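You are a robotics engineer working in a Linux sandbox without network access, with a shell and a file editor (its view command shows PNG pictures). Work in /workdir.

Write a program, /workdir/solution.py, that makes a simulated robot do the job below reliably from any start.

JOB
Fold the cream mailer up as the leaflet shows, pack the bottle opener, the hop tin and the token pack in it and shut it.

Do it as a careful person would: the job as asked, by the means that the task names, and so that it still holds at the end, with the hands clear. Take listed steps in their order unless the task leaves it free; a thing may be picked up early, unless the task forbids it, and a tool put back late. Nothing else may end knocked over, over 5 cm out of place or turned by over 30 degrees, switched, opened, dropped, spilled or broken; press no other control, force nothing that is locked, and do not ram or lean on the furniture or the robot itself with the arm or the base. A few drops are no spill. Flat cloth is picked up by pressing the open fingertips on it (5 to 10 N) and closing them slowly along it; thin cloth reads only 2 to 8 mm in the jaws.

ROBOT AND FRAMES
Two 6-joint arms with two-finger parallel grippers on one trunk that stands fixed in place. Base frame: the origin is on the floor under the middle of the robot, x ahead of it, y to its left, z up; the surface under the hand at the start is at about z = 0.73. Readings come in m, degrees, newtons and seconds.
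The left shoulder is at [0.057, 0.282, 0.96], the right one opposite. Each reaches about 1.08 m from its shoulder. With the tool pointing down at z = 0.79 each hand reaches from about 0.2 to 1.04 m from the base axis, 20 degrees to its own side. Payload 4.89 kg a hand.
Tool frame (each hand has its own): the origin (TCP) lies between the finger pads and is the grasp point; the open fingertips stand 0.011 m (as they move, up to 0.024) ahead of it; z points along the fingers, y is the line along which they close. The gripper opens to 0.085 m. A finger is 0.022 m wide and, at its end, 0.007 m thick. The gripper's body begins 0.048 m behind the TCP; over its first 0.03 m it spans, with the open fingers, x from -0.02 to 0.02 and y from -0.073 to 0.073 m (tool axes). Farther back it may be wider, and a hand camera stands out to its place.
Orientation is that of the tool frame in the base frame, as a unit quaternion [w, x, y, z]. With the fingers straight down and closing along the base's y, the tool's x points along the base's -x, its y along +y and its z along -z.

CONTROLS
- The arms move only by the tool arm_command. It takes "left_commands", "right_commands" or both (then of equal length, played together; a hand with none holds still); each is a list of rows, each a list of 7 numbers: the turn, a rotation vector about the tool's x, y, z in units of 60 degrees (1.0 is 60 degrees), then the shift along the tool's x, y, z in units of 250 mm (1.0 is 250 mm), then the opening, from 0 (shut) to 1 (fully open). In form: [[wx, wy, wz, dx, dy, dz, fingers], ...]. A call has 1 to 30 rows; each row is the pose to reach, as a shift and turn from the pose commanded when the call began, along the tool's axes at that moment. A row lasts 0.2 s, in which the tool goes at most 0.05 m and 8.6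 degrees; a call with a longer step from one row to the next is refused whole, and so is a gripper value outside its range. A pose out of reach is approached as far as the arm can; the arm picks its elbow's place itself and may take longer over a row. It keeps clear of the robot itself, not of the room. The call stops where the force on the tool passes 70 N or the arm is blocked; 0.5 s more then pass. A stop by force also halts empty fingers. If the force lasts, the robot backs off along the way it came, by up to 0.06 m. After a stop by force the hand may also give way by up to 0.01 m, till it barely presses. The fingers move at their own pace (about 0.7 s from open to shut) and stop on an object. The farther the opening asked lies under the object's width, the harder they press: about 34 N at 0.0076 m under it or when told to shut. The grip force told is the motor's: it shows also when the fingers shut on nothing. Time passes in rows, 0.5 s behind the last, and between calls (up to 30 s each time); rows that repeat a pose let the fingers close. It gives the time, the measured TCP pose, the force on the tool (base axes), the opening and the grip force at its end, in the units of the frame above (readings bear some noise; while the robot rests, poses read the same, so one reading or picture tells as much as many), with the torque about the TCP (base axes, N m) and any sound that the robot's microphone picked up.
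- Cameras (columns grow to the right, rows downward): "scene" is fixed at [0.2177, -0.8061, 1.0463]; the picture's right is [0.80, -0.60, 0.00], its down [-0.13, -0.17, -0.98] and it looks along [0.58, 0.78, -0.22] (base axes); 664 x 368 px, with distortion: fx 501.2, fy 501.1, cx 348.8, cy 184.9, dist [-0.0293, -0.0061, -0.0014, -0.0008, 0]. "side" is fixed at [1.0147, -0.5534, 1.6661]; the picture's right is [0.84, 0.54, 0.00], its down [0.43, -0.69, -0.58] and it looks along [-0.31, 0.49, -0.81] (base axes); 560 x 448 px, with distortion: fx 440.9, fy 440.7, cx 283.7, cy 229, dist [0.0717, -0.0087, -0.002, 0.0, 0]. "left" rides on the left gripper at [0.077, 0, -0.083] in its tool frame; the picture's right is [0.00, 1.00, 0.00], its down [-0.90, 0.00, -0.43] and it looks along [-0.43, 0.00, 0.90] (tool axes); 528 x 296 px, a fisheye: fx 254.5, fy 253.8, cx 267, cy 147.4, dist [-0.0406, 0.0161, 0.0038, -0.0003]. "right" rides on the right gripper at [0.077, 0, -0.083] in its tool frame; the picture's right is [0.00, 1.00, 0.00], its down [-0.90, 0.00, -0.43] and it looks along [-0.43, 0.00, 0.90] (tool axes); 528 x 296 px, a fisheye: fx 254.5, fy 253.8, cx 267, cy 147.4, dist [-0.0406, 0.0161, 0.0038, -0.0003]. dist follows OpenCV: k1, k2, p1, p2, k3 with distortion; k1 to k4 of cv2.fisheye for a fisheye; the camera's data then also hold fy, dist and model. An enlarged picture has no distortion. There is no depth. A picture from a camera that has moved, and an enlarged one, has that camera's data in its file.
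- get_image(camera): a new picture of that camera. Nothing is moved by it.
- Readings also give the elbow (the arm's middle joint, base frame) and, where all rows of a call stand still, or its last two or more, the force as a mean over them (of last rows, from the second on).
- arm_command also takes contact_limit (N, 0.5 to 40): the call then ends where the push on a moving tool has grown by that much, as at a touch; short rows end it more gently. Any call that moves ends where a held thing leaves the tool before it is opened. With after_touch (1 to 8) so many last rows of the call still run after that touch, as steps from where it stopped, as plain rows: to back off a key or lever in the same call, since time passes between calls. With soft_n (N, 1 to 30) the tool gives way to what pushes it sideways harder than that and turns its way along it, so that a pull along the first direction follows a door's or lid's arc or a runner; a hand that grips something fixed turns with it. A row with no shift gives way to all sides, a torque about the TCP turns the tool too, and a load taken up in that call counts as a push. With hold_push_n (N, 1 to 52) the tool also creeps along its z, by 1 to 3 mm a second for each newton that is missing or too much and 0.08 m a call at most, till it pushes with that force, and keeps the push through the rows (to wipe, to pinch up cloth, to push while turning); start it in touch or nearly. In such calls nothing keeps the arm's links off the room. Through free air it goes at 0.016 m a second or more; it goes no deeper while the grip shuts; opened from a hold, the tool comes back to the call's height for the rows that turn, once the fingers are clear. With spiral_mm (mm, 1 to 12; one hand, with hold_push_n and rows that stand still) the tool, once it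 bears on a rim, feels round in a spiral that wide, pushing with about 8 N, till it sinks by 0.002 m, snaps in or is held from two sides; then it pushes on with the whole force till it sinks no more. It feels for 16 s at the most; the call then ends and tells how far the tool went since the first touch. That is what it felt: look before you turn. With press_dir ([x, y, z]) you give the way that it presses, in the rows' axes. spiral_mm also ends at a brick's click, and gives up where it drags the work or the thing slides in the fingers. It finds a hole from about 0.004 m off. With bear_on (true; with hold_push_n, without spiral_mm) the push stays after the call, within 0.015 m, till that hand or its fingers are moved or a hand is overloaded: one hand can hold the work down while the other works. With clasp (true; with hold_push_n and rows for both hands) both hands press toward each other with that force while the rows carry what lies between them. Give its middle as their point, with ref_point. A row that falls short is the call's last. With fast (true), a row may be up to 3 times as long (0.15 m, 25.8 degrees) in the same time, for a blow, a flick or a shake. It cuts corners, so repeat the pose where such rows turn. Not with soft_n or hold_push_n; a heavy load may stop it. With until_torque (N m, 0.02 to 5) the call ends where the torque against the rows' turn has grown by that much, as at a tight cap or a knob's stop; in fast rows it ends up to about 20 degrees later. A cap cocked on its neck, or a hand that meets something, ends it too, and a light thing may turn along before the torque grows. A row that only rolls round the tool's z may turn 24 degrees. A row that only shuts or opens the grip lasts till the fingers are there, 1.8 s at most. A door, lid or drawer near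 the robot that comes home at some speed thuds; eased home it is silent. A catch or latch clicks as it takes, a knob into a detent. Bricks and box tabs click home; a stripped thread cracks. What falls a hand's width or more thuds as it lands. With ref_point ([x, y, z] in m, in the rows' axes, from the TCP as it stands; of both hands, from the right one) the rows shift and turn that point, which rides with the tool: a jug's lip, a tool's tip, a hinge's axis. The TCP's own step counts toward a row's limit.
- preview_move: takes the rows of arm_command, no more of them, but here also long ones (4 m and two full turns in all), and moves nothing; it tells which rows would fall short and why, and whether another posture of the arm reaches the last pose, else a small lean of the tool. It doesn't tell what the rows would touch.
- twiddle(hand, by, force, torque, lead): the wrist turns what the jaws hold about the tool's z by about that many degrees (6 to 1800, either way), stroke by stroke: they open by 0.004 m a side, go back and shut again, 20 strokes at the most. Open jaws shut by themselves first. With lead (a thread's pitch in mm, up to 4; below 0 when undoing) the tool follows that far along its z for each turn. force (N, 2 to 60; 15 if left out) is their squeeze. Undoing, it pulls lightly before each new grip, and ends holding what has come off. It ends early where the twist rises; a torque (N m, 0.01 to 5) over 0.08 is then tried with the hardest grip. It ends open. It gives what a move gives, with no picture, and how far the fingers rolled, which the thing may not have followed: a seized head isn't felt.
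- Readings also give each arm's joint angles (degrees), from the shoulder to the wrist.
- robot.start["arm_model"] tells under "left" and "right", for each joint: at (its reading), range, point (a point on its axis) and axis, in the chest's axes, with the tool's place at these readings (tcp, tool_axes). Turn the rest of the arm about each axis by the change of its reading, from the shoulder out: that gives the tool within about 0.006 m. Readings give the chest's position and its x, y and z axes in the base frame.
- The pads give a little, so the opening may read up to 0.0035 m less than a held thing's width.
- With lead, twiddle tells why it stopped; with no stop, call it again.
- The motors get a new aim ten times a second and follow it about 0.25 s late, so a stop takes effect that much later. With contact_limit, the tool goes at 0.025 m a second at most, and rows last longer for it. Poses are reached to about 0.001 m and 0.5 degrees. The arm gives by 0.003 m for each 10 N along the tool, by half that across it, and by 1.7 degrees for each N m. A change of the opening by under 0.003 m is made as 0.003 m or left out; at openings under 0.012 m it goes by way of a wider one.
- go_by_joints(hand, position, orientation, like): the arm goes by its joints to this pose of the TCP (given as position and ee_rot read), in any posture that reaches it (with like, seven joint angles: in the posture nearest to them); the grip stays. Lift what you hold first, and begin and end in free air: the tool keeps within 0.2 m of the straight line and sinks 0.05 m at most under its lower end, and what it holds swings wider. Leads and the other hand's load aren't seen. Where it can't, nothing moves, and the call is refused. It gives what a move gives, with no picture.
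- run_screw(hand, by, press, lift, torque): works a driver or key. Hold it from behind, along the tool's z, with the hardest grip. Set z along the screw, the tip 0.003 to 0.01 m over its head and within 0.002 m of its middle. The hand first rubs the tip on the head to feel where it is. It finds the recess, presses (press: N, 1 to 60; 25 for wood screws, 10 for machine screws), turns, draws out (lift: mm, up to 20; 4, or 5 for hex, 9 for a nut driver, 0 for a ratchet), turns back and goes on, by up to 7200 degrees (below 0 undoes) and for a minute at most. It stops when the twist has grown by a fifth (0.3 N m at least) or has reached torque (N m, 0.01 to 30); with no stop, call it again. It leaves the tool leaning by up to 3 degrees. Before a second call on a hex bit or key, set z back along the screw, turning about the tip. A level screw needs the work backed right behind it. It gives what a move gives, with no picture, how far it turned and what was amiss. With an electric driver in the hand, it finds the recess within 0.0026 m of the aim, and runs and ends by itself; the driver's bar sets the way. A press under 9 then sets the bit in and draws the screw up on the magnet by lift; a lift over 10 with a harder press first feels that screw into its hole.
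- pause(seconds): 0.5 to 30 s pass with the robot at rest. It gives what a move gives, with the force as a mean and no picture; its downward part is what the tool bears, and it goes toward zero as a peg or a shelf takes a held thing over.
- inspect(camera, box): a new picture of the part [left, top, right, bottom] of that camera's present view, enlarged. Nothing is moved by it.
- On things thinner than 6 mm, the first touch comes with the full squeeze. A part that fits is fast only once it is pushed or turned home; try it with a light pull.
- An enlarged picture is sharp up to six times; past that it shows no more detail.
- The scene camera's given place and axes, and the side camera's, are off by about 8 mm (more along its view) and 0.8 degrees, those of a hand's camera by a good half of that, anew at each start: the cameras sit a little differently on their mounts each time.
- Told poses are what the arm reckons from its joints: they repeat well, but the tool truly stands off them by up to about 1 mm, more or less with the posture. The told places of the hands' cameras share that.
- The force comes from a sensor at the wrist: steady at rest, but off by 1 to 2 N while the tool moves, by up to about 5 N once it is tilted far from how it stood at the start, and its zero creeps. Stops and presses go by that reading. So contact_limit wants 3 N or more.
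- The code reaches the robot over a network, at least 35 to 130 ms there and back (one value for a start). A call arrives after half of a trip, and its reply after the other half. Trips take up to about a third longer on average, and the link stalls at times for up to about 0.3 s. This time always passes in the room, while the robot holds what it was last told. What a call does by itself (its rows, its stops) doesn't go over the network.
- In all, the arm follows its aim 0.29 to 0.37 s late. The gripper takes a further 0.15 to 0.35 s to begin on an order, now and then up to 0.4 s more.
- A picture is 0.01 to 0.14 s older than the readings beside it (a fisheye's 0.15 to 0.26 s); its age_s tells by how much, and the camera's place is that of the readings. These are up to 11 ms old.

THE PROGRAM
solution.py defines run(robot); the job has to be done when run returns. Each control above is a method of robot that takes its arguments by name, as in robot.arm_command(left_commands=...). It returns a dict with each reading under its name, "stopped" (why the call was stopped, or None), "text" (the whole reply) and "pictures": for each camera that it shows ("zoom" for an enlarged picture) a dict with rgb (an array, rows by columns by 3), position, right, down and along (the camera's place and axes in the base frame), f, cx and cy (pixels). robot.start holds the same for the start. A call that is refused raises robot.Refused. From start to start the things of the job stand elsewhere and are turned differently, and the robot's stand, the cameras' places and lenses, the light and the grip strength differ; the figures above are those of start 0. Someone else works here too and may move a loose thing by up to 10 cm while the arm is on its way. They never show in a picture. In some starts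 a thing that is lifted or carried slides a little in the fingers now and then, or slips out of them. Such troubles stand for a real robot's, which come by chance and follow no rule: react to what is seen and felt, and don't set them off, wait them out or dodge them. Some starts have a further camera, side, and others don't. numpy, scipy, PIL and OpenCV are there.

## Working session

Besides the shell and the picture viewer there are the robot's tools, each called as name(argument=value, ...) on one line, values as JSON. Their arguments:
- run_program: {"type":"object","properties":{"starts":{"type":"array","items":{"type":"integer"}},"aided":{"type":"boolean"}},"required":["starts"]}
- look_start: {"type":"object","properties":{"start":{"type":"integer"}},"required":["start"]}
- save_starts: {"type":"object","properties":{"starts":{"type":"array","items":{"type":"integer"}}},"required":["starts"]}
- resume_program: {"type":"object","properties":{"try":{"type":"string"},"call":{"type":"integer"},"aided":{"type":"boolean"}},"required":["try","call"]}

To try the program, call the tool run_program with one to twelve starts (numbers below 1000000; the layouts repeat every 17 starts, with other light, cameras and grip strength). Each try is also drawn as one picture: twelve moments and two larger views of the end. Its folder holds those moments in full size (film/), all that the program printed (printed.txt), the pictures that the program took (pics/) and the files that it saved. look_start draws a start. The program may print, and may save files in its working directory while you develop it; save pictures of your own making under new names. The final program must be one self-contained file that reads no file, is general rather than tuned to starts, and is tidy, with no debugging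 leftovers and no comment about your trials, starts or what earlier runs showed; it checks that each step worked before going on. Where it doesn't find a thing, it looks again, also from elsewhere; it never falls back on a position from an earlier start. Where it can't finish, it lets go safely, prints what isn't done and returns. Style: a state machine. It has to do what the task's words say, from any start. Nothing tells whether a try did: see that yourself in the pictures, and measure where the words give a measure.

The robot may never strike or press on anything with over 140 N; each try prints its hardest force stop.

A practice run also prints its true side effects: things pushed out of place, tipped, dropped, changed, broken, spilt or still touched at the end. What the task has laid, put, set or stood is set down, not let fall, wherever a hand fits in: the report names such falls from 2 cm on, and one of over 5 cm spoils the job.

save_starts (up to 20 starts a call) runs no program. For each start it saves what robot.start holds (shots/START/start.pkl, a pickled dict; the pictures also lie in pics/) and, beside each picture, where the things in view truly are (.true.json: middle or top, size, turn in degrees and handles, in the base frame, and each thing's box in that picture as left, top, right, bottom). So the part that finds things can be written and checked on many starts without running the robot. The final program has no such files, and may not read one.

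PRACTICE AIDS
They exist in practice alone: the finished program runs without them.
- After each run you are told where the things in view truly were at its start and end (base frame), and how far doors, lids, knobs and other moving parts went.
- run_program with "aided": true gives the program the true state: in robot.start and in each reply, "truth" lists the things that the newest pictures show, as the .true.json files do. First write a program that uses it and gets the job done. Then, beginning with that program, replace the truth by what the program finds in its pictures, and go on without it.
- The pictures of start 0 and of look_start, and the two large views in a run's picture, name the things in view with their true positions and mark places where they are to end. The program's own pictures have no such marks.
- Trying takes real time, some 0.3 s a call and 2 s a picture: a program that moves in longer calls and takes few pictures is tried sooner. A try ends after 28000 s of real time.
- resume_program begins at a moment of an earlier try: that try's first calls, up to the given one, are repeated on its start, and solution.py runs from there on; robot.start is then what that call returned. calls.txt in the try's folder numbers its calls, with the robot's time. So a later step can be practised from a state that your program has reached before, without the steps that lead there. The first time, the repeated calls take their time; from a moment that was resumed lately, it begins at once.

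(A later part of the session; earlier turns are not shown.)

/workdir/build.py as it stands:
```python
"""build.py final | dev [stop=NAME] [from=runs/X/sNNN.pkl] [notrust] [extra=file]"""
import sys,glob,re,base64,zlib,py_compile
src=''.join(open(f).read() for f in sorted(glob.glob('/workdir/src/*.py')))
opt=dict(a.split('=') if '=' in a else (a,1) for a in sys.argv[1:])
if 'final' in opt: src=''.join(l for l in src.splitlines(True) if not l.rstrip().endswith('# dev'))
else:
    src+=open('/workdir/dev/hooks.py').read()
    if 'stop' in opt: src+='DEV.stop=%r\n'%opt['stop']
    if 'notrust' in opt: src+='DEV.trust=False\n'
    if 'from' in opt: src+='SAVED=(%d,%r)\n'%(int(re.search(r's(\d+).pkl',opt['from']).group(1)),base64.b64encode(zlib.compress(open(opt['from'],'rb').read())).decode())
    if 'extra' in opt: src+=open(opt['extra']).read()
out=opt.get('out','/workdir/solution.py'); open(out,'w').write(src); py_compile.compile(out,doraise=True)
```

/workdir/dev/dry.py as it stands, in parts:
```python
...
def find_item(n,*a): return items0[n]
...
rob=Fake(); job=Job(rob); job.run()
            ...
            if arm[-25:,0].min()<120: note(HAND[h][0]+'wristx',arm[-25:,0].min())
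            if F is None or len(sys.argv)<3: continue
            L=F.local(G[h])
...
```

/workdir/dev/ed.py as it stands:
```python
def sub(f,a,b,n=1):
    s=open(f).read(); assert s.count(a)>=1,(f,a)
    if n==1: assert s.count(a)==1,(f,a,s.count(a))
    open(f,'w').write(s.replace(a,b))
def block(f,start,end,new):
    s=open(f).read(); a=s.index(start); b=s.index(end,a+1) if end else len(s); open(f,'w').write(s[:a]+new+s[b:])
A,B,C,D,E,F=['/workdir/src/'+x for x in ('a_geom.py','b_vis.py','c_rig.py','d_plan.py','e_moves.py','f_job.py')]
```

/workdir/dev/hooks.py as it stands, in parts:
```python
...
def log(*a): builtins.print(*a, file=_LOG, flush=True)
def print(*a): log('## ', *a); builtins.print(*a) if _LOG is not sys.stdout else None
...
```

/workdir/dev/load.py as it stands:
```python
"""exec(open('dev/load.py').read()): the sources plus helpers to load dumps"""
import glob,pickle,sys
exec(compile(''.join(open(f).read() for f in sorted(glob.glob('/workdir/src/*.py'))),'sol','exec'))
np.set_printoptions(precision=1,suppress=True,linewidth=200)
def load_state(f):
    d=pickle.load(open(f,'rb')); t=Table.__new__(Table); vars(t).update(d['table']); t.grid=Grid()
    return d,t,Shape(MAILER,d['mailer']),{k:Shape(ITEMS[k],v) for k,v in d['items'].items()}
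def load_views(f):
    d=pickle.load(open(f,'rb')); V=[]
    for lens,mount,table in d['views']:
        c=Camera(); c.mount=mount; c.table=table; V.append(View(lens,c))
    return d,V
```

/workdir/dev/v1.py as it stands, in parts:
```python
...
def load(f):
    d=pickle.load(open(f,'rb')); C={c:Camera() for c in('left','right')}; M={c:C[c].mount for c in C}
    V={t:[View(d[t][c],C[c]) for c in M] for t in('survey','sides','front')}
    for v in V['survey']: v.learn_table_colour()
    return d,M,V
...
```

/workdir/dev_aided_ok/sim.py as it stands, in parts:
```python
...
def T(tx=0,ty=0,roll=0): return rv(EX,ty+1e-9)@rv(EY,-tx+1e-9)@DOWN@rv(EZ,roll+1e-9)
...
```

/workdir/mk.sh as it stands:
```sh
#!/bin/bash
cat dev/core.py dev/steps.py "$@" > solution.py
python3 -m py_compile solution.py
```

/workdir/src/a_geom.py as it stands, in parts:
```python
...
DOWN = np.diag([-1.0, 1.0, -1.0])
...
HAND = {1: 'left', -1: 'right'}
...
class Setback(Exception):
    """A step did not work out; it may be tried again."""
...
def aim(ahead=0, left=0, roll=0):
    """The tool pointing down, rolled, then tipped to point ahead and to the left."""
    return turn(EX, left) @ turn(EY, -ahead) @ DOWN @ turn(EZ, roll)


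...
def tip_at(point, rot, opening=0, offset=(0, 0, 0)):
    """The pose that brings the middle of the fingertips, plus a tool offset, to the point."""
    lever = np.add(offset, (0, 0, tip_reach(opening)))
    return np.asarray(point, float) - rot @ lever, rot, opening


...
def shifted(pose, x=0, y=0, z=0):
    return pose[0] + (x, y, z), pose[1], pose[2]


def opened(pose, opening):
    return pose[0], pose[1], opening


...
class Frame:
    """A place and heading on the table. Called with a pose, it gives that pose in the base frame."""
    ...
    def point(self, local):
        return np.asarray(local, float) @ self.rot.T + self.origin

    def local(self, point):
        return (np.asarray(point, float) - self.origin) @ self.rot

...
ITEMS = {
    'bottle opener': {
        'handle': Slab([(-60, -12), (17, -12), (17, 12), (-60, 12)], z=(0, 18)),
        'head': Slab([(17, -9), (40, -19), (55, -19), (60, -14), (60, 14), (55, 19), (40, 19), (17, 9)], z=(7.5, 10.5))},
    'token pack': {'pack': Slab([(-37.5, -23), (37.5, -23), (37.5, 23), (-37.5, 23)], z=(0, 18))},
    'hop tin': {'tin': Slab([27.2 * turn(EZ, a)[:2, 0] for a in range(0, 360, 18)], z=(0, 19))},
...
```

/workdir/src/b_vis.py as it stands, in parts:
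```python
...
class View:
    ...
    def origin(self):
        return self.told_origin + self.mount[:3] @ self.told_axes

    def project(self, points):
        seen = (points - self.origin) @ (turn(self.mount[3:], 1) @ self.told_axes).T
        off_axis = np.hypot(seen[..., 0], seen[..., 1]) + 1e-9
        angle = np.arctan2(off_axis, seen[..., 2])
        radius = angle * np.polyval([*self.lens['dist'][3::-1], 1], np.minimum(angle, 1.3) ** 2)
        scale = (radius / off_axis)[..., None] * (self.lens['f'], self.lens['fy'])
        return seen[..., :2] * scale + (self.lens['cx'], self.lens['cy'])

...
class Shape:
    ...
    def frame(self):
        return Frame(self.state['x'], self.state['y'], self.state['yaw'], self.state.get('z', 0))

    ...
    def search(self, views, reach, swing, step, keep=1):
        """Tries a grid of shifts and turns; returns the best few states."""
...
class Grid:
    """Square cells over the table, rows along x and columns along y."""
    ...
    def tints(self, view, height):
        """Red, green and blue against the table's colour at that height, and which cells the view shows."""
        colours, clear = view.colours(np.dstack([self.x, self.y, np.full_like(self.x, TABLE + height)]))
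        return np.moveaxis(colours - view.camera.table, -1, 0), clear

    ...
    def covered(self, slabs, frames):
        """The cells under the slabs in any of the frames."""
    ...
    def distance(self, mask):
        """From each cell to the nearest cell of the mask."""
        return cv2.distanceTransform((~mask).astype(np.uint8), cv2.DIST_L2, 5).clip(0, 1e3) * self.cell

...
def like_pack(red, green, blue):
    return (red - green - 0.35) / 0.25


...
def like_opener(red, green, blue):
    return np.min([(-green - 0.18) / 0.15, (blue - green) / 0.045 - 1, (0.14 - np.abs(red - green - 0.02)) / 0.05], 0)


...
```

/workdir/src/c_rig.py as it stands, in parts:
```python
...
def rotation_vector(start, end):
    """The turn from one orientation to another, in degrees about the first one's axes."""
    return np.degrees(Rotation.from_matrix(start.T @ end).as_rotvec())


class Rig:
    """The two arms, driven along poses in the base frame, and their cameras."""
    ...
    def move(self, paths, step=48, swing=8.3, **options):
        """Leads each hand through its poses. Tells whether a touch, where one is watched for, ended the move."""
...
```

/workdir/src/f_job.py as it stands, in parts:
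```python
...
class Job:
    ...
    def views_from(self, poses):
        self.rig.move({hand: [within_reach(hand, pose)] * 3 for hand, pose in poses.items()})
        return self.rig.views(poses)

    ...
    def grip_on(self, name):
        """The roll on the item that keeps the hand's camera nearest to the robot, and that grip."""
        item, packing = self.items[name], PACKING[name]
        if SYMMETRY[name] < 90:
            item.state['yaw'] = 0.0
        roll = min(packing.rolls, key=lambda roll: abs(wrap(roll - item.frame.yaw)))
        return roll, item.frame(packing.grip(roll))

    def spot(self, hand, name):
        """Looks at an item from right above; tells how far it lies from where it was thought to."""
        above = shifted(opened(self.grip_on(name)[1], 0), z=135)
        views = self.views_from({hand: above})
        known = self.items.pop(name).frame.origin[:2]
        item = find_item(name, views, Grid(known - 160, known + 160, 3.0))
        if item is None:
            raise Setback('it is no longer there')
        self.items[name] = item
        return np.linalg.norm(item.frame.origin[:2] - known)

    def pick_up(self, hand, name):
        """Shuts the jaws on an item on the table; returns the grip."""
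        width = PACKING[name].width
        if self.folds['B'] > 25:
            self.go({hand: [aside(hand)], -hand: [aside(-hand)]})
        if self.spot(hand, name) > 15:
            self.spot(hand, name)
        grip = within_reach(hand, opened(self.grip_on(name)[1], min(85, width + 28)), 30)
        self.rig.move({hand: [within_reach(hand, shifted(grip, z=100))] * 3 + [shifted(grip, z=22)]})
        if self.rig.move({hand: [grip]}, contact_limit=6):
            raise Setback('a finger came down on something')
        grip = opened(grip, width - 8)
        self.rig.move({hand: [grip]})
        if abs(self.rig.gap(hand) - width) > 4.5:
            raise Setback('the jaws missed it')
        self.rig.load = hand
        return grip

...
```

View /tmp/p.png

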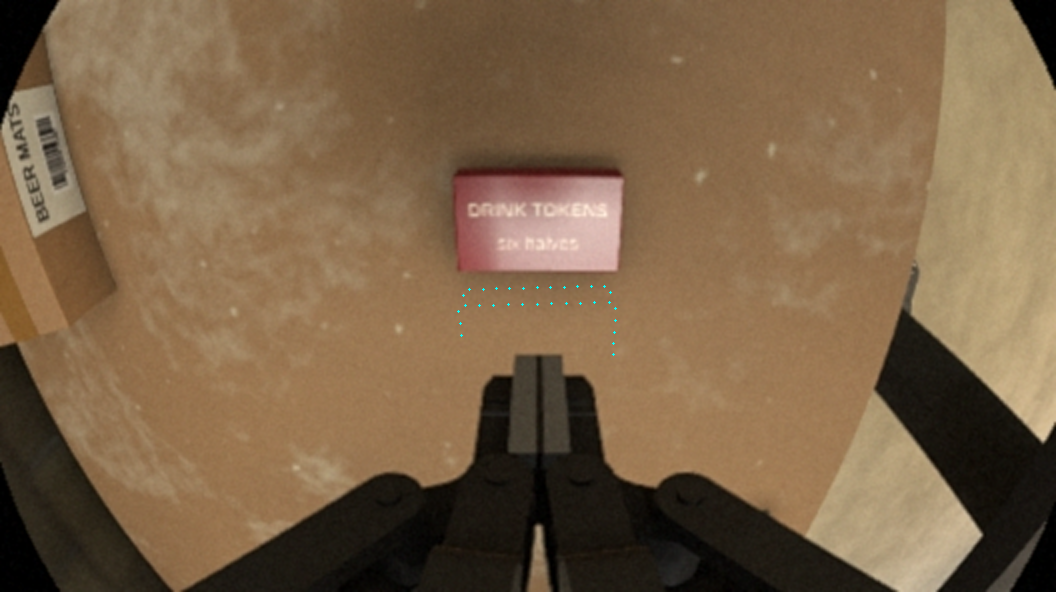

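```bash
cd /workdir; cat > dev/p4.py <<'EOF'
exec(open('/workdir/dev/load.py').read())
np.set_printoptions(precision=2)
ims=[]
for f in sorted(glob.glob('/workdir/runs/03*/v*item_*.pkl')):
    d=pickle.load(open(f,'rb'))
    if d['floor']: continue
    d,V=load_views(f); n=d['name']; t=d['T'][n]; low,cell,shape=d['grid']; g=Grid(low,low+np.array(shape)*cell-1,cell)
    fr=Frame(t['centre'][0]*1000,t['centre'][1]*1000,t['yaw']); body=[s for k,s in ITEMS[n].items() if k!='head']
    ins=g.covered(body,[fr]); core=g.distance(~ins)>4; (r,gr,b),clear=g.tints(V[0],17)
    q=lambda v:np.percentile(v[core],[15,50,85])
    it=find_item(n,V,g)
    print(f[14:-4],'r',q(r),'r-g',q(r-gr),'mag',q((r+b)/2-gr),it and '%.2f %.2f'%(it.score[0],it.score[1][0]))
    p=V[0].project(fr.point((0,0,17))).astype(int); c=V[0].lens['rgb'][max(p[1]-50,0):p[1]+50,max(p[0]-60,0):p[0]+60]; ims.append(cv2.resize(c,(120,100)))
while len(ims)%9: ims.append(0*ims[0])
cv2.imwrite('/tmp/p.png',np.vstack([np.hstack(ims[k:k+9]) for k in range(0,len(ims),9)])[...,::-1])
EOF
python3 dev/p4.py | sed 's/_start//; s/_item//'
```

```text
030187/v179_opener r [-0.83 -0.72 -0.59] r-g [-0.11 -0.07 -0.  ] mag [0.06 0.08 0.09] 0.43 0.59
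030187/v202_pack r [-0.01  0.27  0.37] r-g [-0.09 -0.04  0.26] mag [0.11 0.13 0.29] None
030187/v218_pack r [-0.11  0.14  0.25] r-g [-0.08 -0.04  0.22] mag [0.11 0.13 0.27] None
030187/v234_pack r [-0.05  0.22  0.33] r-g [-0.09 -0.04  0.26] mag [0.11 0.13 0.28] None
030187/v250_pack r [-0.12  0.17  0.27] r-g [-0.08 -0.04  0.27] mag [0.11 0.13 0.28] None
030189/v014_pack r [-0.23 -0.11  0.01] r-g [0.51 1.11 1.17] mag [0.36 0.74 0.79] 0.83 0.73
030189/v023_pack r [-0.16 -0.07  0.02] r-g [0.42 1.02 1.11] mag [0.32 0.69 0.75] 0.86 0.72
030189/v189_opener r [-0.66 -0.53 -0.42] r-g [-0.12 -0.09 -0.04] mag [0.06 0.08 0.09] 0.47 0.63
030189/v211_pack r [-0.17 -0.11 -0.01] r-g [0.53 1.03 1.13] mag [0.38 0.7  0.76] 0.83 0.72
030189/v233_tin r [-1.22 -0.9  -0.41] r-g [-0.97 -0.74 -0.5 ] mag [-0.63 -0.47 -0.27] 0.80 0.59
030191/v014_pack r [-0.32 -0.24 -0.15] r-g [0.48 0.98 1.13] mag [0.34 0.66 0.75] 0.82 0.70
030191/v023_pack r [-0.37 -0.31 -0.23] r-g [0.44 0.89 1.1 ] mag [0.32 0.61 0.73] 0.83 0.69
030191/v193_opener r [-0.57 -0.49 -0.39] r-g [-0.08 -0.02  0.03] mag [0.06 0.09 0.1 ] 0.72 0.63
030191/v216_pack r [-0.33 -0.28 -0.15] r-g [0.4  0.88 1.09] mag [0.28 0.6  0.73] 0.83 0.69
030191/v238_tin r [-1.15 -0.9  -0.34] r-g [-0.98 -0.75 -0.48] mag [-0.64 -0.49 -0.27] 0.81 0.60
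030192/v014_opener r [-0.85 -0.76 -0.66] r-g [-0.09 -0.04  0.03] mag [0.06 0.08 0.09] 0.63 0.60
030192/v023_opener r [-0.69 -0.61 -0.51] r-g [-0.09 -0.03  0.03] mag [0.07 0.08 0.1 ] 0.66 0.59
030192/v028_pack r [-0.09 -0.03  0.13] r-g [0.08 0.48 0.8 ] mag [0.18 0.39 0.57] 0.58 0.65
030192/v037_pack r [-0.13 -0.07  0.1 ] r-g [0.12 0.51 0.83] mag [0.2  0.41 0.59] 0.61 0.65
030192/v169_opener r [-0.64 -0.56 -0.45] r-g [-0.09 -0.03  0.02] mag [0.06 0.08 0.09] 0.69 0.59
030192/v191_pack r [-0.15 -0.09  0.09] r-g [0.12 0.51 0.84] mag [0.2  0.41 0.6 ] 0.61 0.64
030192/v213_tin r [-1.23 -0.91 -0.48] r-g [-0.96 -0.69 -0.48] mag [-0.63 -0.44 -0.28] 0.78 0.56
030193/v014_opener r [-0.71 -0.61 -0.52] r-g [-0.09 -0.04  0.02] mag [0.07 0.09 0.1 ] 0.60 0.64
030193/v023_opener r [-0.65 -0.54 -0.45] r-g [-0.08 -0.04  0.02] mag [0.08 0.09 0.1 ] 0.73 0.63
030193/v028_pack r [-0.16 -0.    0.12] r-g [0.34 0.78 1.05] mag [0.27 0.54 0.71] 0.77 0.63
030193/v037_pack r [-0.25 -0.09  0.03] r-g [0.36 0.81 1.08] mag [0.28 0.55 0.72] 0.79 0.62
030193/v205_opener r [-0.63 -0.55 -0.45] r-g [-0.08 -0.04  0.03] mag [0.08 0.09 0.1 ] 0.71 0.64
030193/v234_pack r [-0.35 -0.18 -0.07] r-g [0.35 0.77 1.07] mag [0.26 0.53 0.72] 0.79 0.63
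030193/v256_tin r [-1.09 -0.88 -0.25] r-g [-0.97 -0.77 -0.51] mag [-0.65 -0.52 -0.27] 0.82 0.50
030194/v014_opener r [-0.64 -0.53 -0.43] r-g [-0.13 -0.1  -0.02] mag [0.05 0.07 0.08] 0.38 0.56
030194/v023_opener r [-0.57 -0.48 -0.4 ] r-g [-0.14 -0.1  -0.05] mag [0.05 0.07 0.08] 0.41 0.56
030194/v028_pack r [-0.11 -0.05  0.09] r-g [0.19 0.55 0.87] mag [0.22 0.43 0.61] 0.68 0.65
030194/v037_pack r [-0.21 -0.14 -0.01] r-g [0.28 0.64 0.95] mag [0.27 0.48 0.67] 0.73 0.65
030194/v193_opener r [-0.61 -0.51 -0.43] r-g [-0.13 -0.1  -0.04] mag [0.05 0.07 0.08] 0.39 0.53
030194/v216_pack r [-0.17 -0.1   0.03] r-g [0.27 0.62 0.95] mag [0.26 0.47 0.66] 0.72 0.65
030194/v238_tin r [-1.34 -0.96 -0.58] r-g [-0.95 -0.66 -0.5 ] mag [-0.63 -0.42 -0.28] 0.78 0.51
030196/v014_pack r [-0.23 -0.06  0.13] r-g [0.15 0.52 0.96] mag [0.2  0.4  0.64] 0.62 0.65
030196/v023_pack r [-0.22 -0.11  0.02] r-g [0.36 0.81 1.08] mag [0.3  0.57 0.72] 0.79 0.65
030198/v014_opener r [-0.64 -0.45 -0.34] r-g [-0.1  -0.06 -0.01] mag [0.07 0.08 0.09] 0.67 0.62
030198/v023_opener r [-0.6  -0.44 -0.33] r-g [-0.09 -0.04  0.01] mag [0.07 0.08 0.09] 0.70 0.62
030198/v028_tin r [-0.83 -0.42 -0.06] r-g [-0.76 -0.54 -0.4 ] mag [-0.47 -0.29 -0.16] 0.60 0.58
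030198/v037_tin r [-0.84 -0.62 -0.07] r-g [-0.88 -0.7  -0.47] mag [-0.57 -0.44 -0.25] 0.76 0.48
030198/v194_opener r [-0.64 -0.49 -0.38] r-g [-0.09 -0.04  0.01] mag [0.07 0.08 0.09] 0.70 0.63
030198/v223_pack r [-0.15 -0.09  0.09] r-g [0.2  0.57 0.99] mag [0.23 0.43 0.68] 0.69 0.68
030198/v245_tin r [-0.81 -0.58 -0.06] r-g [-0.88 -0.69 -0.47] mag [-0.57 -0.43 -0.24] 0.76 0.48
```

View /tmp/p.png

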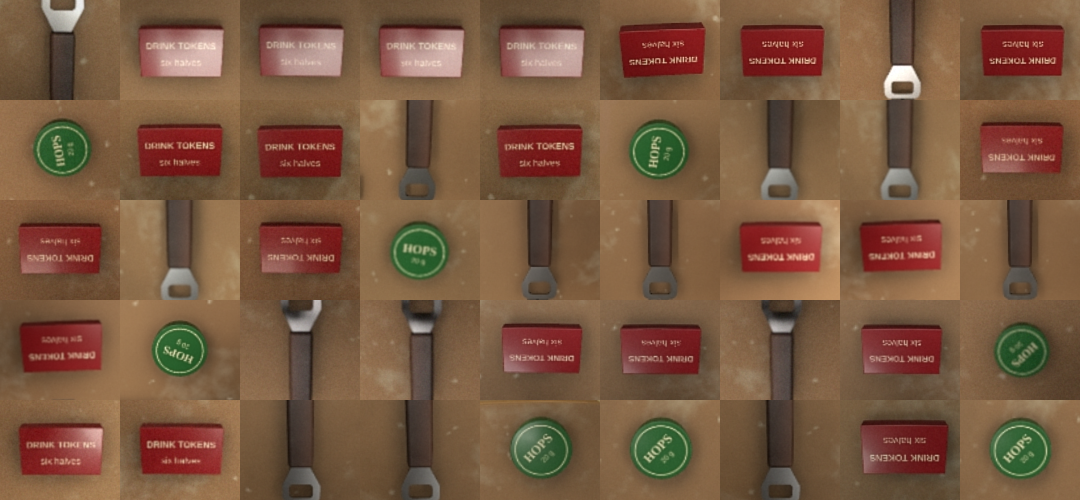

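```bash
cd /workdir; python3 - <<'EOF'
exec(open('/workdir/dev/ed.py').read())
sub(B,"""    return (red - green - 0.35) / 0.25
""","""    glaring = np.minimum(((red + blue) / 2 - green - 0.06) / 0.05, (red + 0.2) / 0.1)
    return np.maximum((red - green - 0.35) / 0.25, glaring)
""")
sub(B,"(0.14 - np.abs(red - green - 0.02)) / 0.05]","(0.17 - np.abs(red - green + 0.02)) / 0.05]")
block(F,"    def spot(self","    def pick_up",'''    def spot(self, hand, name):
        """Looks at an item from close above; tells how far it lies from where it was thought to."""
        above = shifted(opened(self.grip_on(name)[1], 0), z=135)
        known = self.items.pop(name).frame.origin[:2]
        for shift in ((0, 0, 0), (0, 70 * hand, 20), (-60, 40 * hand, 40)):
            views = self.views_from({hand: shifted(above, *shift)})
            item = find_item(name, views, Grid(known - 160, known + 160, 3.0))
            if item:
                self.items[name] = item
                return np.linalg.norm(item.frame.origin[:2] - known)
        raise Setback('it is no longer there')

''')
EOF
python3 dev/p4.py | sed 's/_start//; s/_item//' | awk '{print $1,$(NF-1),$NF}' | grep -v tin | tr '\n' ';'
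cat >> dev/dry.py <<'EOF'
if len(sys.argv)>2 and sys.argv[2]=='export':
    K={1:[],-1:[]}
    for fn,ln,P,F,A0,A1 in rob.rows:
        if F is None or fn in('overview','survey','align_blank','spot','pick_up','clear_away','set_down'): continue
        for h,(p,R,w) in P.items():
            L=F.local(p); R=F.rot.T@R; stage='A' if A0.get('B',0)<25 else 'B'
            if np.abs(L[1])>400 or L[2]>330: continue
            if not any(k[0]==stage and np.linalg.norm(k[2]-L)<30 and np.linalg.norm(rotation_vector(k[3],R))<12 for k in K[h]): K[h].append((stage,'%s:%d'%(fn,ln),L,R))
    print({h:len(k) for h,k in K.items()})
    open('/workdir/dev/poses.txt','w').write(repr({h:[(a,b,L.round(1).tolist(),Rotation.from_matrix(R).as_rotvec().round(4).tolist()) for a,b,L,R in k] for h,k in K.items()}))
EOF
sed -i "s/if F is None or len(sys.argv)<3: continue/if F is None or sys.argv[2:]!=['c']: continue/" dev/dry.py; python3 dev/dry.py 193 export | tail -2 | cut -c1-300; head -30 runs/030_start196/calls.txt | cut -c1-200 | head -5
```

```text
030187/v179_opener 0.54 0.59;030187/v202_pack 0.85 0.64;030187/v218_pack 0.84 0.65;030187/v234_pack 0.84 0.66;030187/v250_pack 0.83 0.64;030189/v014_pack 0.88 0.73;030189/v023_pack 0.90 0.72;030189/v189_opener 0.61 0.63;030189/v211_pack 0.89 0.72;030191/v014_pack 0.89 0.70;030191/v023_pack 0.88 0.69;030191/v193_opener 0.73 0.63;030191/v216_pack 0.90 0.69;030192/v014_opener 0.69 0.60;030192/v023_opener 0.69 0.59;030192/v028_pack 0.86 0.65;030192/v037_pack 0.85 0.65;030192/v169_opener 0.72 0.59;030192/v191_pack 0.84 0.64;030193/v014_opener 0.63 0.64;030193/v023_opener 0.73 0.63;030193/v028_pack 0.86 0.63;030193/v037_pack 0.88 0.62;030193/v205_opener 0.71 0.64;030193/v234_pack 0.87 0.63;030194/v014_opener 0.59 0.56;030194/v023_opener 0.60 0.56;030194/v028_pack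 0.92 0.65;030194/v037_pack 0.89 0.65;030194/v193_opener 0.58 0.53;030194/v216_pack 0.90 0.65;030196/v014_pack 0.86 0.65;030196/v023_pack 0.87 0.65;030198/v014_opener 0.71 0.62;030198/v023_opener 0.73 0.62;030198/v194_opener 0.74 0.63;030198/v223_pack 0.87 0.68;GOAL 536.5 -5.0 table 450.0 -635.0 570.0 blank {'x': 654, 'y': -9, 'yaw': 347} end 565.0 -5.0 {'bottle opener': (695, 470), 'token pack': (735, -365), 'hop tin': (783, 357)}
{1: 214, -1: 198}
1 2.3 s arm_command
2 2.4 s get_image
3 2.5 s get_image
4 4.6 s arm_command
5 4.7 s get_image
```

```bash
cd /workdir; cat > dev/x_prev.py <<'EOF'
def run(robot):
    rig = Rig(robot); t0 = time.time()
    park = {h: (np.array([450, 750. * h, 1150]), DOWN, 0) for h in HAND}
    for h in HAND:
        rig.move({h: [(np.array([550, 280. * h, 950]), DOWN, 0)], -h: [park[-h]]})
        p0, R0, _ = rig.aims[h]
        for stage, xs, ys in (('A', (425,), (-200, -100, 0, 60)), ('B', (515, 545, 570), (-200, -100, 0, 60))):
            K = [k for k in POSES[h] if k[0] == stage]
            for x in xs:
                for y in ys:
                    bad = {}; i = 0
                    while i < len(K):
                        rows = []; L = A = 0; last = (p0, R0)
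                        while i + len(rows) < len(K) and len(rows) < 30:
                            k = K[i + len(rows)]; p, R, _ = Frame(x, y, 0)((np.array(k[2]), Rotation.from_rotvec(k[3]).as_matrix(), 0))
                            L += np.linalg.norm(p - last[0]); A += np.linalg.norm(rotation_vector(last[1], R)); last = (p, R)
                            if L > 3700 or A > 650: break
                            rows.append(np.r_[rotation_vector(R0, R) / 60, (p - p0) @ R0 / 250, 0].tolist())
                        r = robot.preview_move(**{HAND[h] + '_commands': rows})
                        ms = re.findall(r'rows? (\d+)(?: to (\d+))?: ([^;]*); short by ([\d.]+)', r['text'])
                        if i == 0 and y == 0: log('      TEXT', r['text'][:500])
                        for a, b, why, d in ms: bad[K[i + int(a) - 1][1] + ' ' + why[-12:]] = d
                        i += len(rows)
                    log(h, stage, x, y, bad, '%.0f' % (time.time() - t0))
EOF
(echo -n "POSES="; cat dev/poses.txt; echo; cat dev/x_prev.py) > /tmp/x.py; python3 build.py dev extra=/tmp/x.py
```

```text
(no output)
```

run_program(starts=[196], aided=true)

```text
start 196: the program ran to its end; ended at 19 s after 154 calls; force stops 0; side effects: none; picture: runs/031_start196/film.png
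truly, at the start (base frame, m): cream mailer middle [0.646, -0.054, 0.731], turned 3.0 degrees; bottle opener middle [0.512, 0.429, 0.739], turned -170.0 degrees; cream mailer inside top [0.646, -0.05, 0.733], turned 3.0 degrees; hop tin middle [0.666, 0.356, 0.739], turned -137.0 degrees; token pack middle [0.504, -0.274, 0.739], turned 120.0 degrees; cream mailer front wall middle [0.651, -0.147, 0.731], turned to 0.0 degrees (shut 90.0, open 0.0); cream mailer right front ear middle [0.778, -0.139, 0.731], turned to -0.0 degrees (shut 90.0, open 0.0); cream mailer left front ear middle [0.524, -0.153, 0.731], turned to -0.0 degrees (shut 90.0, open 0.0); leaflet middle [0.857, 0.316, 0.863], turned -83.0 degrees; cream mailer right outer wall middle [0.781, -0.047, 0.731], turned to 0.0 degrees (shut 90.0, open 0.0); cream mailer left outer wall middle [0.511, -0.062, 0.731], turned to 0.0 degrees (shut 90.0, open 0.0); cream mailer right wall top middle [0.815, -0.045, 0.731], turned to 0.0 degrees (shut 90.0, open 0.0); cream mailer left wall top middle [0.476, -0.064, 0.731], turned to 0.0 degrees (shut 90.0, open 0.0); cream mailer right inner wall middle [0.85, -0.043, 0.731], turned to 0.0 degrees (shut 90.0, open 0.0); cream mailer tuck flap middle [0.631, 0.217, 0.731], turned to -0.0 degrees (shut 90.0, open 0.0); cream mailer left inner wall middle [0.442, -0.066, 0.731], turned to 0.0 degrees (shut 90.0, open 0.0)
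truly, at the end (base frame, m): cream mailer middle [0.646, -0.054, 0.731], turned 3.0 degrees; bottle opener middle [0.512, 0.429, 0.739], turned -170.0 degrees; cream mailer inside top [0.646, -0.05, 0.733], turned 3.0 degrees; hop tin middle [0.666, 0.356, 0.739], turned -137.0 degrees; token pack middle [0.504, -0.274, 0.739], turned 120.0 degrees; cream mailer left front ear middle [0.524, -0.153, 0.731], turned to -0.0 degrees (shut 90.0, open 0.0); cream mailer front wall middle [0.651, -0.147, 0.731], turned to 0.0 degrees (shut 90.0, open 0.0); cream mailer left outer wall middle [0.511, -0.062, 0.731], turned to 0.0 degrees (shut 90.0, open 0.0); cream mailer left wall top middle [0.476, -0.064, 0.731], turned to 0.0 degrees (shut 90.0, open 0.0); cream mailer left inner wall middle [0.442, -0.066, 0.731], turned to 0.0 degrees (shut 90.0, open 0.0); cream mailer right front ear middle [0.778, -0.139, 0.731], turned to -0.0 degrees (shut 90.0, open 0.0); cream mailer left back ear middle [0.514, 0.03, 0.731], turned to 0.0 degrees (shut 90.0, open 0.0); cream mailer right outer wall middle [0.781, -0.047, 0.731], turned to 0.0 degrees (shut 90.0, open 0.0); cream mailer back wall middle [0.641, 0.039, 0.731], turned to -0.0 degrees (shut 90.0, open 0.0); cream mailer right wall top middle [0.815, -0.045, 0.731], turned to 0.0 degrees (shut 90.0, open 0.0); letter n tile middle [0.605, 0.869, 0.775], turned -90.0 degrees
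truly, parts that move: cream mailer front wall turns from 90 (shut) to 0 (open) degrees: 0 at the start, 0 to 0 on the way, 0 at the end; cream mailer right front ear turns from 90 (shut) to 0 (open) degrees: -0 at the start, -0 to -0 on the way, -0 at the end; cream mailer left front ear turns from 90 (shut) to 0 (open) degrees: -0 at the start, -0 to -0 on the way, -0 at the end; cream mailer right outer wall turns from 90 (shut) to 0 (open) degrees: 0 at the start, 0 to 0 on the way, 0 at the end; cream mailer left outer wall turns from 90 (shut) to 0 (open) degrees: 0 at the start, 0 to 0 on the way, 0 at the end; cream mailer right wall top turns from 90 (shut) to 0 (open) degrees: 0 at the start, 0 to 0 on the way, 0 at the end; cream mailer left wall top turns from 90 (shut) to 0 (open) degrees: 0 at the start, 0 to 0 on the way, 0 at the end; cream mailer right inner wall turns from 90 (shut) to 0 (open) degrees: 0 at the start, 0 to 0 on the way, 0 at the end
```

```bash
cd /workdir; cut -c1-420 runs/031_start196/log.txt
```

```text
1 t3 run:1596 |  | 646,-54,1,93 t0 | L0,0,0 R0,0,0 o0.0/0.0 
1 A 425 -200 {} 5
1 A 425 -100 {} 5
      TEXT every row is in reach
1 A 425 0 {} 6
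1 A 425 60 {} 7
1 B 515 -200 {} 9
1 B 515 -100 {} 10
      TEXT left hand would fall short: row 18, 19 (row 18: the arm would meet the robot's body; short by 0.022 m and 2.0 degrees; another posture of the arm reaches the last pose)
1 B 515 0 {"fold_ears:1273 robot's body": '0.022'} 14
1 B 515 60 {"fold_ears:1273 robot's body": '0.022'} 16
1 B 545 -200 {} 19
1 B 545 -100 {} 21
      TEXT every row is in reach
1 B 545 0 {} 23
1 B 545 60 {} 24
1 B 570 -200 {} 27
1 B 570 -100 {} 29
      TEXT every row is in reach
1 B 570 0 {} 31
1 B 570 60 {} 33
2 t13 run:1596 |  | 646,-54,1,93 t0 | L0,0,0 R0,0,0 o0.0/0.0 
-1 A 425 -200 {"raise_front_wall:1193 robot's body": '0.01'} 39
-1 A 425 -100 {"raise_front_wall:1193 robot's body": '0.021'} 41
      TEXT right hand would fall short: row 20 (row 20: the arm would meet the robot's body; short by 0.021 m and 0.0 degrees; another posture of the arm reaches the last pose)
-1 A 425 0 {"raise_front_wall:1193 robot's body": '0.021'} 42
-1 A 425 60 {"raise_front_wall:1193 robot's body": '0.021'} 43
-1 B 515 -200 {} 45
-1 B 515 -100 {"fold_ears:1273 robot's body": '0.009'} 46
      TEXT right hand would fall short: row 11, 12 (row 11: the arm would meet the robot's body; short by 0.009 m and 1.0 degrees; another posture of the arm reaches the last pose)
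-1 B 515 0 {"fold_ears:1273 robot's body": '0.009'} 49
-1 B 515 60 {} 51
-1 B 545 -200 {} 53
-1 B 545 -100 {} 54
      TEXT every row is in reach
-1 B 545 0 {} 56
-1 B 545 60 {} 58
-1 B 570 -200 {} 59
-1 B 570 -100 {} 61
      TEXT every row is in reach
-1 B 570 0 {} 63
-1 B 570 60 {} 65
```

```bash
cd /workdir; sed -n 1193p solution.py; python3 - <<'EOF'
P=eval(open('/workdir/dev/poses.txt').read())
K=[k for k in P[-1] if k[0]=='A']
for i,k in enumerate(K[:30]): 
    if 15<i<26: print(i+1,k)
EOF
grep -n "raise_front\|=== \|TABLE\|table" runs/030_start196/log.txt | head -32 | cut -c1-160; grep -A3 -h "^=== .* raise_front_wall" runs/030_start*/log.txt | grep -v "^--" | awk 'NR%4==2' | cut -c1-100; grep -h TABLE runs/030_start*/log.txt | cut -c1-30
```

```text
        self.go({1: [shifted(hold, z=60), shifted(hold, z=3)], -1: [shifted(start, -10, 0, 90), shifted(start, -10)]})
17 ('A', 'raise_front_wall:1193', [-125.6, -52.8, 122.7], [0.0395, 2.8067, 0.2373])
18 ('A', 'raise_front_wall:1193', [-145.8, -29.8, 88.8], [0.0429, 2.7829, 0.2435])
19 ('A', 'raise_front_wall:1193', [-145.8, -29.8, 43.8], [0.0429, 2.7829, 0.2435])
20 ('A', 'raise_front_wall:1193', [-145.8, -29.8, -1.2], [0.0429, 2.7829, 0.2435])
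21 ('A', 'raise_front_wall:1196', [-114.4, -29.8, 47.5], [0.0429, 2.7829, 0.2435])
22 ('A', 'raise_front_wall:1196', [-89.8, -33.7, 66.0], [0.0429, 2.7829, 0.2435])
23 ('A', 'raise_front_wall:1196', [-55.3, -37.2, 66.3], [0.0932, 2.72, 0.4796])
24 ('A', 'raise_front_wall:1199', [-103.5, -57.2, 90.4], [0.0932, 2.72, 0.4796])
25 ('A', 'look:1049', [-64.7, -168.1, 257.0], [0.0215, 2.9254, 0.2046])
26 ('A', 'pinch:1240', [-61.0, -196.1, 240.9], [0.0164, 2.9807, 0.156])
1:=== 0 survey ()
5:TABLE 350.0 -585.0 625.0 mounts [-2.9 -2.8  4.5  0.3  0.2 -0.2] [ 2.6 -1.7 -0.1 -0.  -0.1  0.3] support 0.74
11:=== 12 clear_away ('token pack',)
25:=== 26 align_blank ()
31:   table {1: np.float64(1.146553184609843), -1: np.float64(0.8521091025152145)}
38:=== 39 raise_front_wall ()
39:40 t58 raise_front_wall:1192 |  | 444,-15,2,1 t0 | L0,0,0 R-1,0,0 o0.0/0.0 
40:41 t60 raise_front_wall:1193 |  | 444,-16,1,1 t0 | L-2,0,13 R-1,0,1 o0.0/0.0 
41:42 t62 raise_front_wall:1194 | F=28 | 445,-16,1,2 t0 | L-2,0,21 R-5,0,-3 o0.0/0.0 
42:43 t66 raise_front_wall:1195 | F=140 eFL=-11 eFR=-11 | 446,-16,1,2 t0 | L0,0,20 R-10,0,3 o0.0/0.0 
43:44 t78 raise_front_wall:1196 | eFL=-13 eFR=-13 | 447,-16,1,2 t0 | L1,0,20 R-8,0,3 o0.0/0.0 
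44:45 t80 raise_front_wall:1198 | F=84 eFL=-1 eFR=-1 | 447,-16,1,2 t0 | L2,1,22 R0,1,0 o0.0/0.0 
45:46 t82 raise_front_wall:1199 |  | 446,-16,1,2 t0 | L0,0,0 R-1,1,0 o0.0/0.0 
48:=== 49 raise_back_wall ()
71:=== 71 fold_ears (-1,)
83:=== 81 fold_ears (-1,)
95:=== 91 fold_ears (-1,)
107:=== 101 fold_ears (-1,)
62 t86 raise_front_wall:1192 |  | 594,-90,2,1 t0 | L-1,0,0 R0,0,0 o0.0/0.0 
65 t96 raise_front_wall:1192 |  | 644,-20,2,1 t0 | L0,0,0 R0,0,0 o0.0/0.0 
76 t105 raise_front_wall:1192 |  | 645,-2,2,-2 t0 | L1,-1,1 R0,0,0 o0.0/0.0 
53 t70 raise_front_wall:1192 |  | 546,-38,2,-2 t0 | L0,0,1 R0,0,0 o0.0/0.0 
77 t95 raise_front_wall:1192 |  | 546,-6,2,-2 t0 | L-1,0,1 R0,0,1 o0.0/0.0 
77 t100 raise_front_wall:1192 |  | 597,2,2,-3 t0 | L0,0,0 R0,0,1 o0.0/0.0 
40 t58 raise_front_wall:1192 |  | 444,-15,2,1 t0 | L0,0,0 R-1,0,0 o0.0/0.0 
78 t110 raise_front_wall:1192 |  | 592,-6,1,1 t0 | L0,0,0 R-1,0,0 o0.0/0.0 
TABLE 500.0 -630.0 575.0 mount
TABLE 550.0 -530.0 670.0 mount
TABLE 550.0 -480.0 720.0 mount
TABLE 450.0 -635.0 570.0 mount
TABLE 450.0 -635.0 570.0 mount
TABLE 500.0 -580.0 620.0 mount
TABLE 350.0 -585.0 625.0 mount
TABLE 500.0 -635.0 570.0 mount
```

```bash
cd /workdir; cat > dev/x_prev2.py <<'EOF'
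def run(robot):
    rig = Rig(robot); h = -1
    rig.move({h: [(np.array([400, -150., 950]), DOWN, 0)], -h: [(np.array([450, 750., 1150]), DOWN, 0)]})
    p0, R0, _ = rig.aims[h]
    for a, l, roll in ((20, 10, 0), (20, 0, 0), (18, 25, 0), (17, 35, 0), (15, 45, 0), (16, 10, 0), (12, 10, 0), (20, -15, 0)):
        for y in (-150, -15, 50):
            for dx, dz in ((-10, 0), (0, -12)):
                xs = np.arange(460, 370, -4.); rows = []
                for x in xs:
                    p, R, _ = Frame(x, y, 0)(shifted(tip_at((-124.5, -30, 0), aim(a, l, roll), 0, (-11, 0, -20)), dx, 0, dz))
                    rows.append(np.r_[rotation_vector(R0, R) / 60, (p - p0) @ R0 / 250, 0].tolist())
                r = robot.preview_move(right_commands=rows); m = re.search(r'row (\d+)', r['text'])
                log(a, l, y, dx, dz, m and xs[int(m.group(1)) - 1])
EOF
python3 build.py dev extra=dev/x_prev2.py
```

```text
(no output)
```

run_program(starts=[196], aided=true)

```text
start 196: the program ran to its end; ended at 7 s after 49 calls; force stops 0; side effects: none; picture: runs/032_start196/film.png
truly, at the start (base frame, m): cream mailer middle [0.646, -0.054, 0.731], turned 3.0 degrees; bottle opener middle [0.512, 0.429, 0.739], turned -170.0 degrees; cream mailer inside top [0.646, -0.05, 0.733], turned 3.0 degrees; hop tin middle [0.666, 0.356, 0.739], turned -137.0 degrees; token pack middle [0.504, -0.274, 0.739], turned 120.0 degrees; cream mailer front wall middle [0.651, -0.147, 0.731], turned to 0.0 degrees (shut 90.0, open 0.0); cream mailer right front ear middle [0.778, -0.139, 0.731], turned to -0.0 degrees (shut 90.0, open 0.0); cream mailer left front ear middle [0.524, -0.153, 0.731], turned to -0.0 degrees (shut 90.0, open 0.0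); leaflet middle [0.857, 0.316, 0.863], turned -83.0 degrees; cream mailer right outer wall middle [0.781, -0.047, 0.731], turned to 0.0 degrees (shut 90.0, open 0.0); cream mailer left outer wall middle [0.511, -0.062, 0.731], turned to 0.0 degrees (shut 90.0, open 0.0); cream mailer right wall top middle [0.815, -0.045, 0.731], turned to 0.0 degrees (shut 90.0, open 0.0); cream mailer left wall top middle [0.476, -0.064, 0.731], turned to 0.0 degrees (shut 90.0, open 0.0); cream mailer right inner wall middle [0.85, -0.043, 0.731], turned to 0.0 degrees (shut 90.0, open 0.0); cream mailer tuck flap middle [0.631, 0.217, 0.731], turned to -0.0 degrees (shut 90.0, open 0.0); cream mailer left inner wall middle [0.442, -0.066, 0.731], turned to 0.0 degrees (shut 90.0, open 0.0)
truly, at the end (base frame, m): cream mailer middle [0.646, -0.054, 0.731], turned 3.0 degrees; bottle opener middle [0.512, 0.429, 0.739], turned -170.0 degrees; cream mailer inside top [0.646, -0.05, 0.733], turned 3.0 degrees; hop tin middle [0.666, 0.356, 0.739], turned -137.0 degrees; token pack middle [0.504, -0.274, 0.739], turned 120.0 degrees; cream mailer left inner wall middle [0.442, -0.066, 0.731], turned to 0.0 degrees (shut 90.0, open 0.0); cream mailer left wall top middle [0.476, -0.064, 0.731], turned to 0.0 degrees (shut 90.0, open 0.0); cream mailer left front ear middle [0.524, -0.153, 0.731], turned to -0.0 degrees (shut 90.0, open 0.0); cream mailer left outer wall middle [0.511, -0.062, 0.731], turned to 0.0 degrees (shut 90.0, open 0.0); cream mailer left back ear middle [0.514, 0.03, 0.731], turned to 0.0 degrees (shut 90.0, open 0.0); cream mailer front wall middle [0.651, -0.147, 0.731], turned to 0.0 degrees (shut 90.0, open 0.0); cream mailer left lid wing middle [0.52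, 0.124, 0.731], turned to 0.0 degrees (shut 90.0, open 0.0); cream mailer back wall middle [0.641, 0.039, 0.731], turned to -0.0 degrees (shut 90.0, open 0.0); letter n tile middle [0.605, 0.869, 0.775], turned -90.0 degrees; cream mailer lid middle [0.636, 0.13, 0.731], turned to -0.0 degrees (shut 90.0, open 0.0); letter i tile middle [0.675, 0.869, 0.803], turned -90.0 degrees
truly, parts that move: cream mailer front wall turns from 90 (shut) to 0 (open) degrees: 0 at the start, 0 to 0 on the way, 0 at the end; cream mailer right front ear turns from 90 (shut) to 0 (open) degrees: -0 at the start, -0 to -0 on the way, -0 at the end; cream mailer left front ear turns from 90 (shut) to 0 (open) degrees: -0 at the start, -0 to -0 on the way, -0 at the end; cream mailer right outer wall turns from 90 (shut) to 0 (open) degrees: 0 at the start, 0 to 0 on the way, 0 at the end; cream mailer left outer wall turns from 90 (shut) to 0 (open) degrees: 0 at the start, 0 to 0 on the way, 0 at the end; cream mailer right wall top turns from 90 (shut) to 0 (open) degrees: 0 at the start, 0 to 0 on the way, 0 at the end; cream mailer left wall top turns from 90 (shut) to 0 (open) degrees: 0 at the start, 0 to 0 on the way, 0 at the end; cream mailer right inner wall turns from 90 (shut) to 0 (open) degrees: 0 at the start, 0 to 0 on the way, 0 at the end
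```

```bash
cd /workdir; tail -n +2 runs/032_start196/log.txt | paste - - - - - - | cut -c1-420
```

```text
20 10 -150 -10 0 460.0	20 10 -150 0 -12 448.0	20 10 -15 -10 0 432.0	20 10 -15 0 -12 424.0	20 10 50 -10 0 432.0	20 10 50 0 -12 424.0
20 0 -150 -10 0 432.0	20 0 -150 0 -12 424.0	20 0 -15 -10 0 432.0	20 0 -15 0 -12 424.0	20 0 50 -10 0 432.0	20 0 50 0 -12 424.0
18 25 -150 -10 0 460.0	18 25 -150 0 -12 460.0	18 25 -15 -10 0 428.0	18 25 -15 0 -12 420.0	18 25 50 -10 0 428.0	18 25 50 0 -12 420.0
17 35 -150 -10 0 460.0	17 35 -150 0 -12 460.0	17 35 -15 -10 0 428.0	17 35 -15 0 -12 456.0	17 35 50 -10 0 428.0	17 35 50 0 -12 460.0
15 45 -150 -10 0 460.0	15 45 -150 0 -12 460.0	15 45 -15 -10 0 460.0	15 45 -15 0 -12 460.0	15 45 50 -10 0 460.0	15 45 50 0 -12 460.0
16 10 -150 -10 0 460.0	16 10 -150 0 -12 440.0	16 10 -15 -10 0 424.0	16 10 -15 0 -12 416.0	16 10 50 -10 0 424.0	16 10 50 0 -12 416.0
12 10 -150 -10 0 448.0	12 10 -150 0 -12 436.0	12 10 -15 -10 0 412.0	12 10 -15 0 -12 412.0	12 10 50 -10 0 412.0	12 10 50 0 -12 412.0
20 -15 -150 -10 0 432.0	20 -15 -150 0 -12 424.0	20 -15 -15 -10 0 432.0	20 -15 -15 0 -12 424.0	20 -15 50 -10 0 432.0	20 -15 50 0 -12 424.0
```

```bash
cd /workdir; sed -i "s/(('A', (425,), (-200, -100, 0, 60)), ('B', (515, 545, 570), (-200, -100, 0, 60)))/(('A', (440, 460, 480, 500) if h < 0 else (440,), (-260, -220, -180, -140, -100, 100)), ('B', (545,), (-260, -180, -120, -60, 30, 120)))/; s/if i == 0 and y == 0: log.*/pass/" dev/x_prev.py; (echo -n "POSES="; cat dev/poses.txt; echo; cat dev/x_prev.py) > /tmp/x.py; python3 build.py dev extra=/tmp/x.py
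```

```text
(no output)
```

run_program(starts=[196], aided=true)

```text
start 196: the program ran to its end; ended at 19 s after 152 calls; force stops 0; side effects: none; picture: runs/033_start196/film.png
truly, at the start (base frame, m): cream mailer middle [0.646, -0.054, 0.731], turned 3.0 degrees; bottle opener middle [0.512, 0.429, 0.739], turned -170.0 degrees; cream mailer inside top [0.646, -0.05, 0.733], turned 3.0 degrees; hop tin middle [0.666, 0.356, 0.739], turned -137.0 degrees; token pack middle [0.504, -0.274, 0.739], turned 120.0 degrees; cream mailer front wall middle [0.651, -0.147, 0.731], turned to 0.0 degrees (shut 90.0, open 0.0); cream mailer right front ear middle [0.778, -0.139, 0.731], turned to -0.0 degrees (shut 90.0, open 0.0); cream mailer left front ear middle [0.524, -0.153, 0.731], turned to -0.0 degrees (shut 90.0, open 0.0); leaflet middle [0.857, 0.316, 0.863], turned -83.0 degrees; cream mailer right outer wall middle [0.781, -0.047, 0.731], turned to 0.0 degrees (shut 90.0, open 0.0); cream mailer left outer wall middle [0.511, -0.062, 0.731], turned to 0.0 degrees (shut 90.0, open 0.0); cream mailer right wall top middle [0.815, -0.045, 0.731], turned to 0.0 degrees (shut 90.0, open 0.0); cream mailer left wall top middle [0.476, -0.064, 0.731], turned to 0.0 degrees (shut 90.0, open 0.0); cream mailer right inner wall middle [0.85, -0.043, 0.731], turned to 0.0 degrees (shut 90.0, open 0.0); cream mailer tuck flap middle [0.631, 0.217, 0.731], turned to -0.0 degrees (shut 90.0, open 0.0); cream mailer left inner wall middle [0.442, -0.066, 0.731], turned to 0.0 degrees (shut 90.0, open 0.0)
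truly, at the end (base frame, m): cream mailer middle [0.646, -0.054, 0.731], turned 3.0 degrees; bottle opener middle [0.512, 0.429, 0.739], turned -170.0 degrees; cream mailer inside top [0.646, -0.05, 0.733], turned 3.0 degrees; hop tin middle [0.666, 0.356, 0.739], turned -137.0 degrees; token pack middle [0.504, -0.274, 0.739], turned 120.0 degrees; cream mailer left front ear middle [0.524, -0.153, 0.731], turned to -0.0 degrees (shut 90.0, open 0.0); cream mailer front wall middle [0.651, -0.147, 0.731], turned to 0.0 degrees (shut 90.0, open 0.0); cream mailer left outer wall middle [0.511, -0.062, 0.731], turned to 0.0 degrees (shut 90.0, open 0.0); cream mailer left wall top middle [0.476, -0.064, 0.731], turned to 0.0 degrees (shut 90.0, open 0.0); cream mailer left inner wall middle [0.442, -0.066, 0.731], turned to 0.0 degrees (shut 90.0, open 0.0); cream mailer right front ear middle [0.778, -0.139, 0.731], turned to -0.0 degrees (shut 90.0, open 0.0); cream mailer left back ear middle [0.514, 0.03, 0.731], turned to 0.0 degrees (shut 90.0, open 0.0); cream mailer right outer wall middle [0.781, -0.047, 0.731], turned to 0.0 degrees (shut 90.0, open 0.0); cream mailer back wall middle [0.641, 0.039, 0.731], turned to -0.0 degrees (shut 90.0, open 0.0); cream mailer right wall top middle [0.815, -0.045, 0.731], turned to 0.0 degrees (shut 90.0, open 0.0); letter n tile middle [0.605, 0.869, 0.775], turned -90.0 degrees
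truly, parts that move: cream mailer front wall turns from 90 (shut) to 0 (open) degrees: 0 at the start, 0 to 0 on the way, 0 at the end; cream mailer right front ear turns from 90 (shut) to 0 (open) degrees: -0 at the start, -0 to -0 on the way, -0 at the end; cream mailer left front ear turns from 90 (shut) to 0 (open) degrees: -0 at the start, -0 to -0 on the way, -0 at the end; cream mailer right outer wall turns from 90 (shut) to 0 (open) degrees: 0 at the start, 0 to 0 on the way, 0 at the end; cream mailer left outer wall turns from 90 (shut) to 0 (open) degrees: 0 at the start, 0 to 0 on the way, 0 at the end; cream mailer right wall top turns from 90 (shut) to 0 (open) degrees: 0 at the start, 0 to 0 on the way, 0 at the end; cream mailer left wall top turns from 90 (shut) to 0 (open) degrees: 0 at the start, 0 to 0 on the way, 0 at the end; cream mailer right inner wall turns from 90 (shut) to 0 (open) degrees: 0 at the start, 0 to 0 on the way, 0 at the end
```

```bash
cd /workdir; grep -v "{}" runs/033_start196/log.txt | cut -c1-220
```

```text
1 t3 run:1596 |  | 646,-54,1,93 t0 | L0,0,0 R0,0,0 o0.0/0.0 
2 t10 run:1596 |  | 646,-54,1,93 t0 | L0,0,0 R-1,0,0 o0.0/0.0 
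-1 A 440 -260 {"raise_front_wall:1193 robot's body": '0.009'} 23
-1 A 440 -220 {"raise_front_wall:1193 robot's body": '0.004'} 24
-1 A 440 -180 {"raise_front_wall:1193 robot's body": '0.036'} 26
-1 A 440 -140 {"raise_front_wall:1193 robot's body": '0.036'} 27
-1 A 440 -100 {"raise_front_wall:1199 robot's body": '0.013'} 28
-1 A 460 -260 {"raise_front_wall:1193 robot's body": '0.043'} 30
-1 A 460 -220 {"raise_front_wall:1193 robot's body": '0.034'} 31
-1 A 460 -180 {"raise_front_wall:1193 robot's body": '0.013'} 32
-1 A 460 -140 {"raise_front_wall:1193 robot's body": '0.047'} 34
-1 A 480 -260 {"raise_front_wall:1193 robot's body": '0.027'} 36
-1 A 480 -220 {"raise_front_wall:1193 robot's body": '0.016'} 38
-1 A 480 -180 {"raise_front_wall:1193 robot's body": '0.03'} 39
-1 A 480 -140 {"raise_front_wall:1199 robot's body": '0.007'} 40
-1 A 500 -260 {"raise_front_wall:1193 robot's body": '0.007'} 43
-1 A 500 -220 {"raise_front_wall:1193 robot's body": '0.036'} 44
-1 A 500 -180 {"raise_front_wall:1193 robot's body": '0.046'} 46
```

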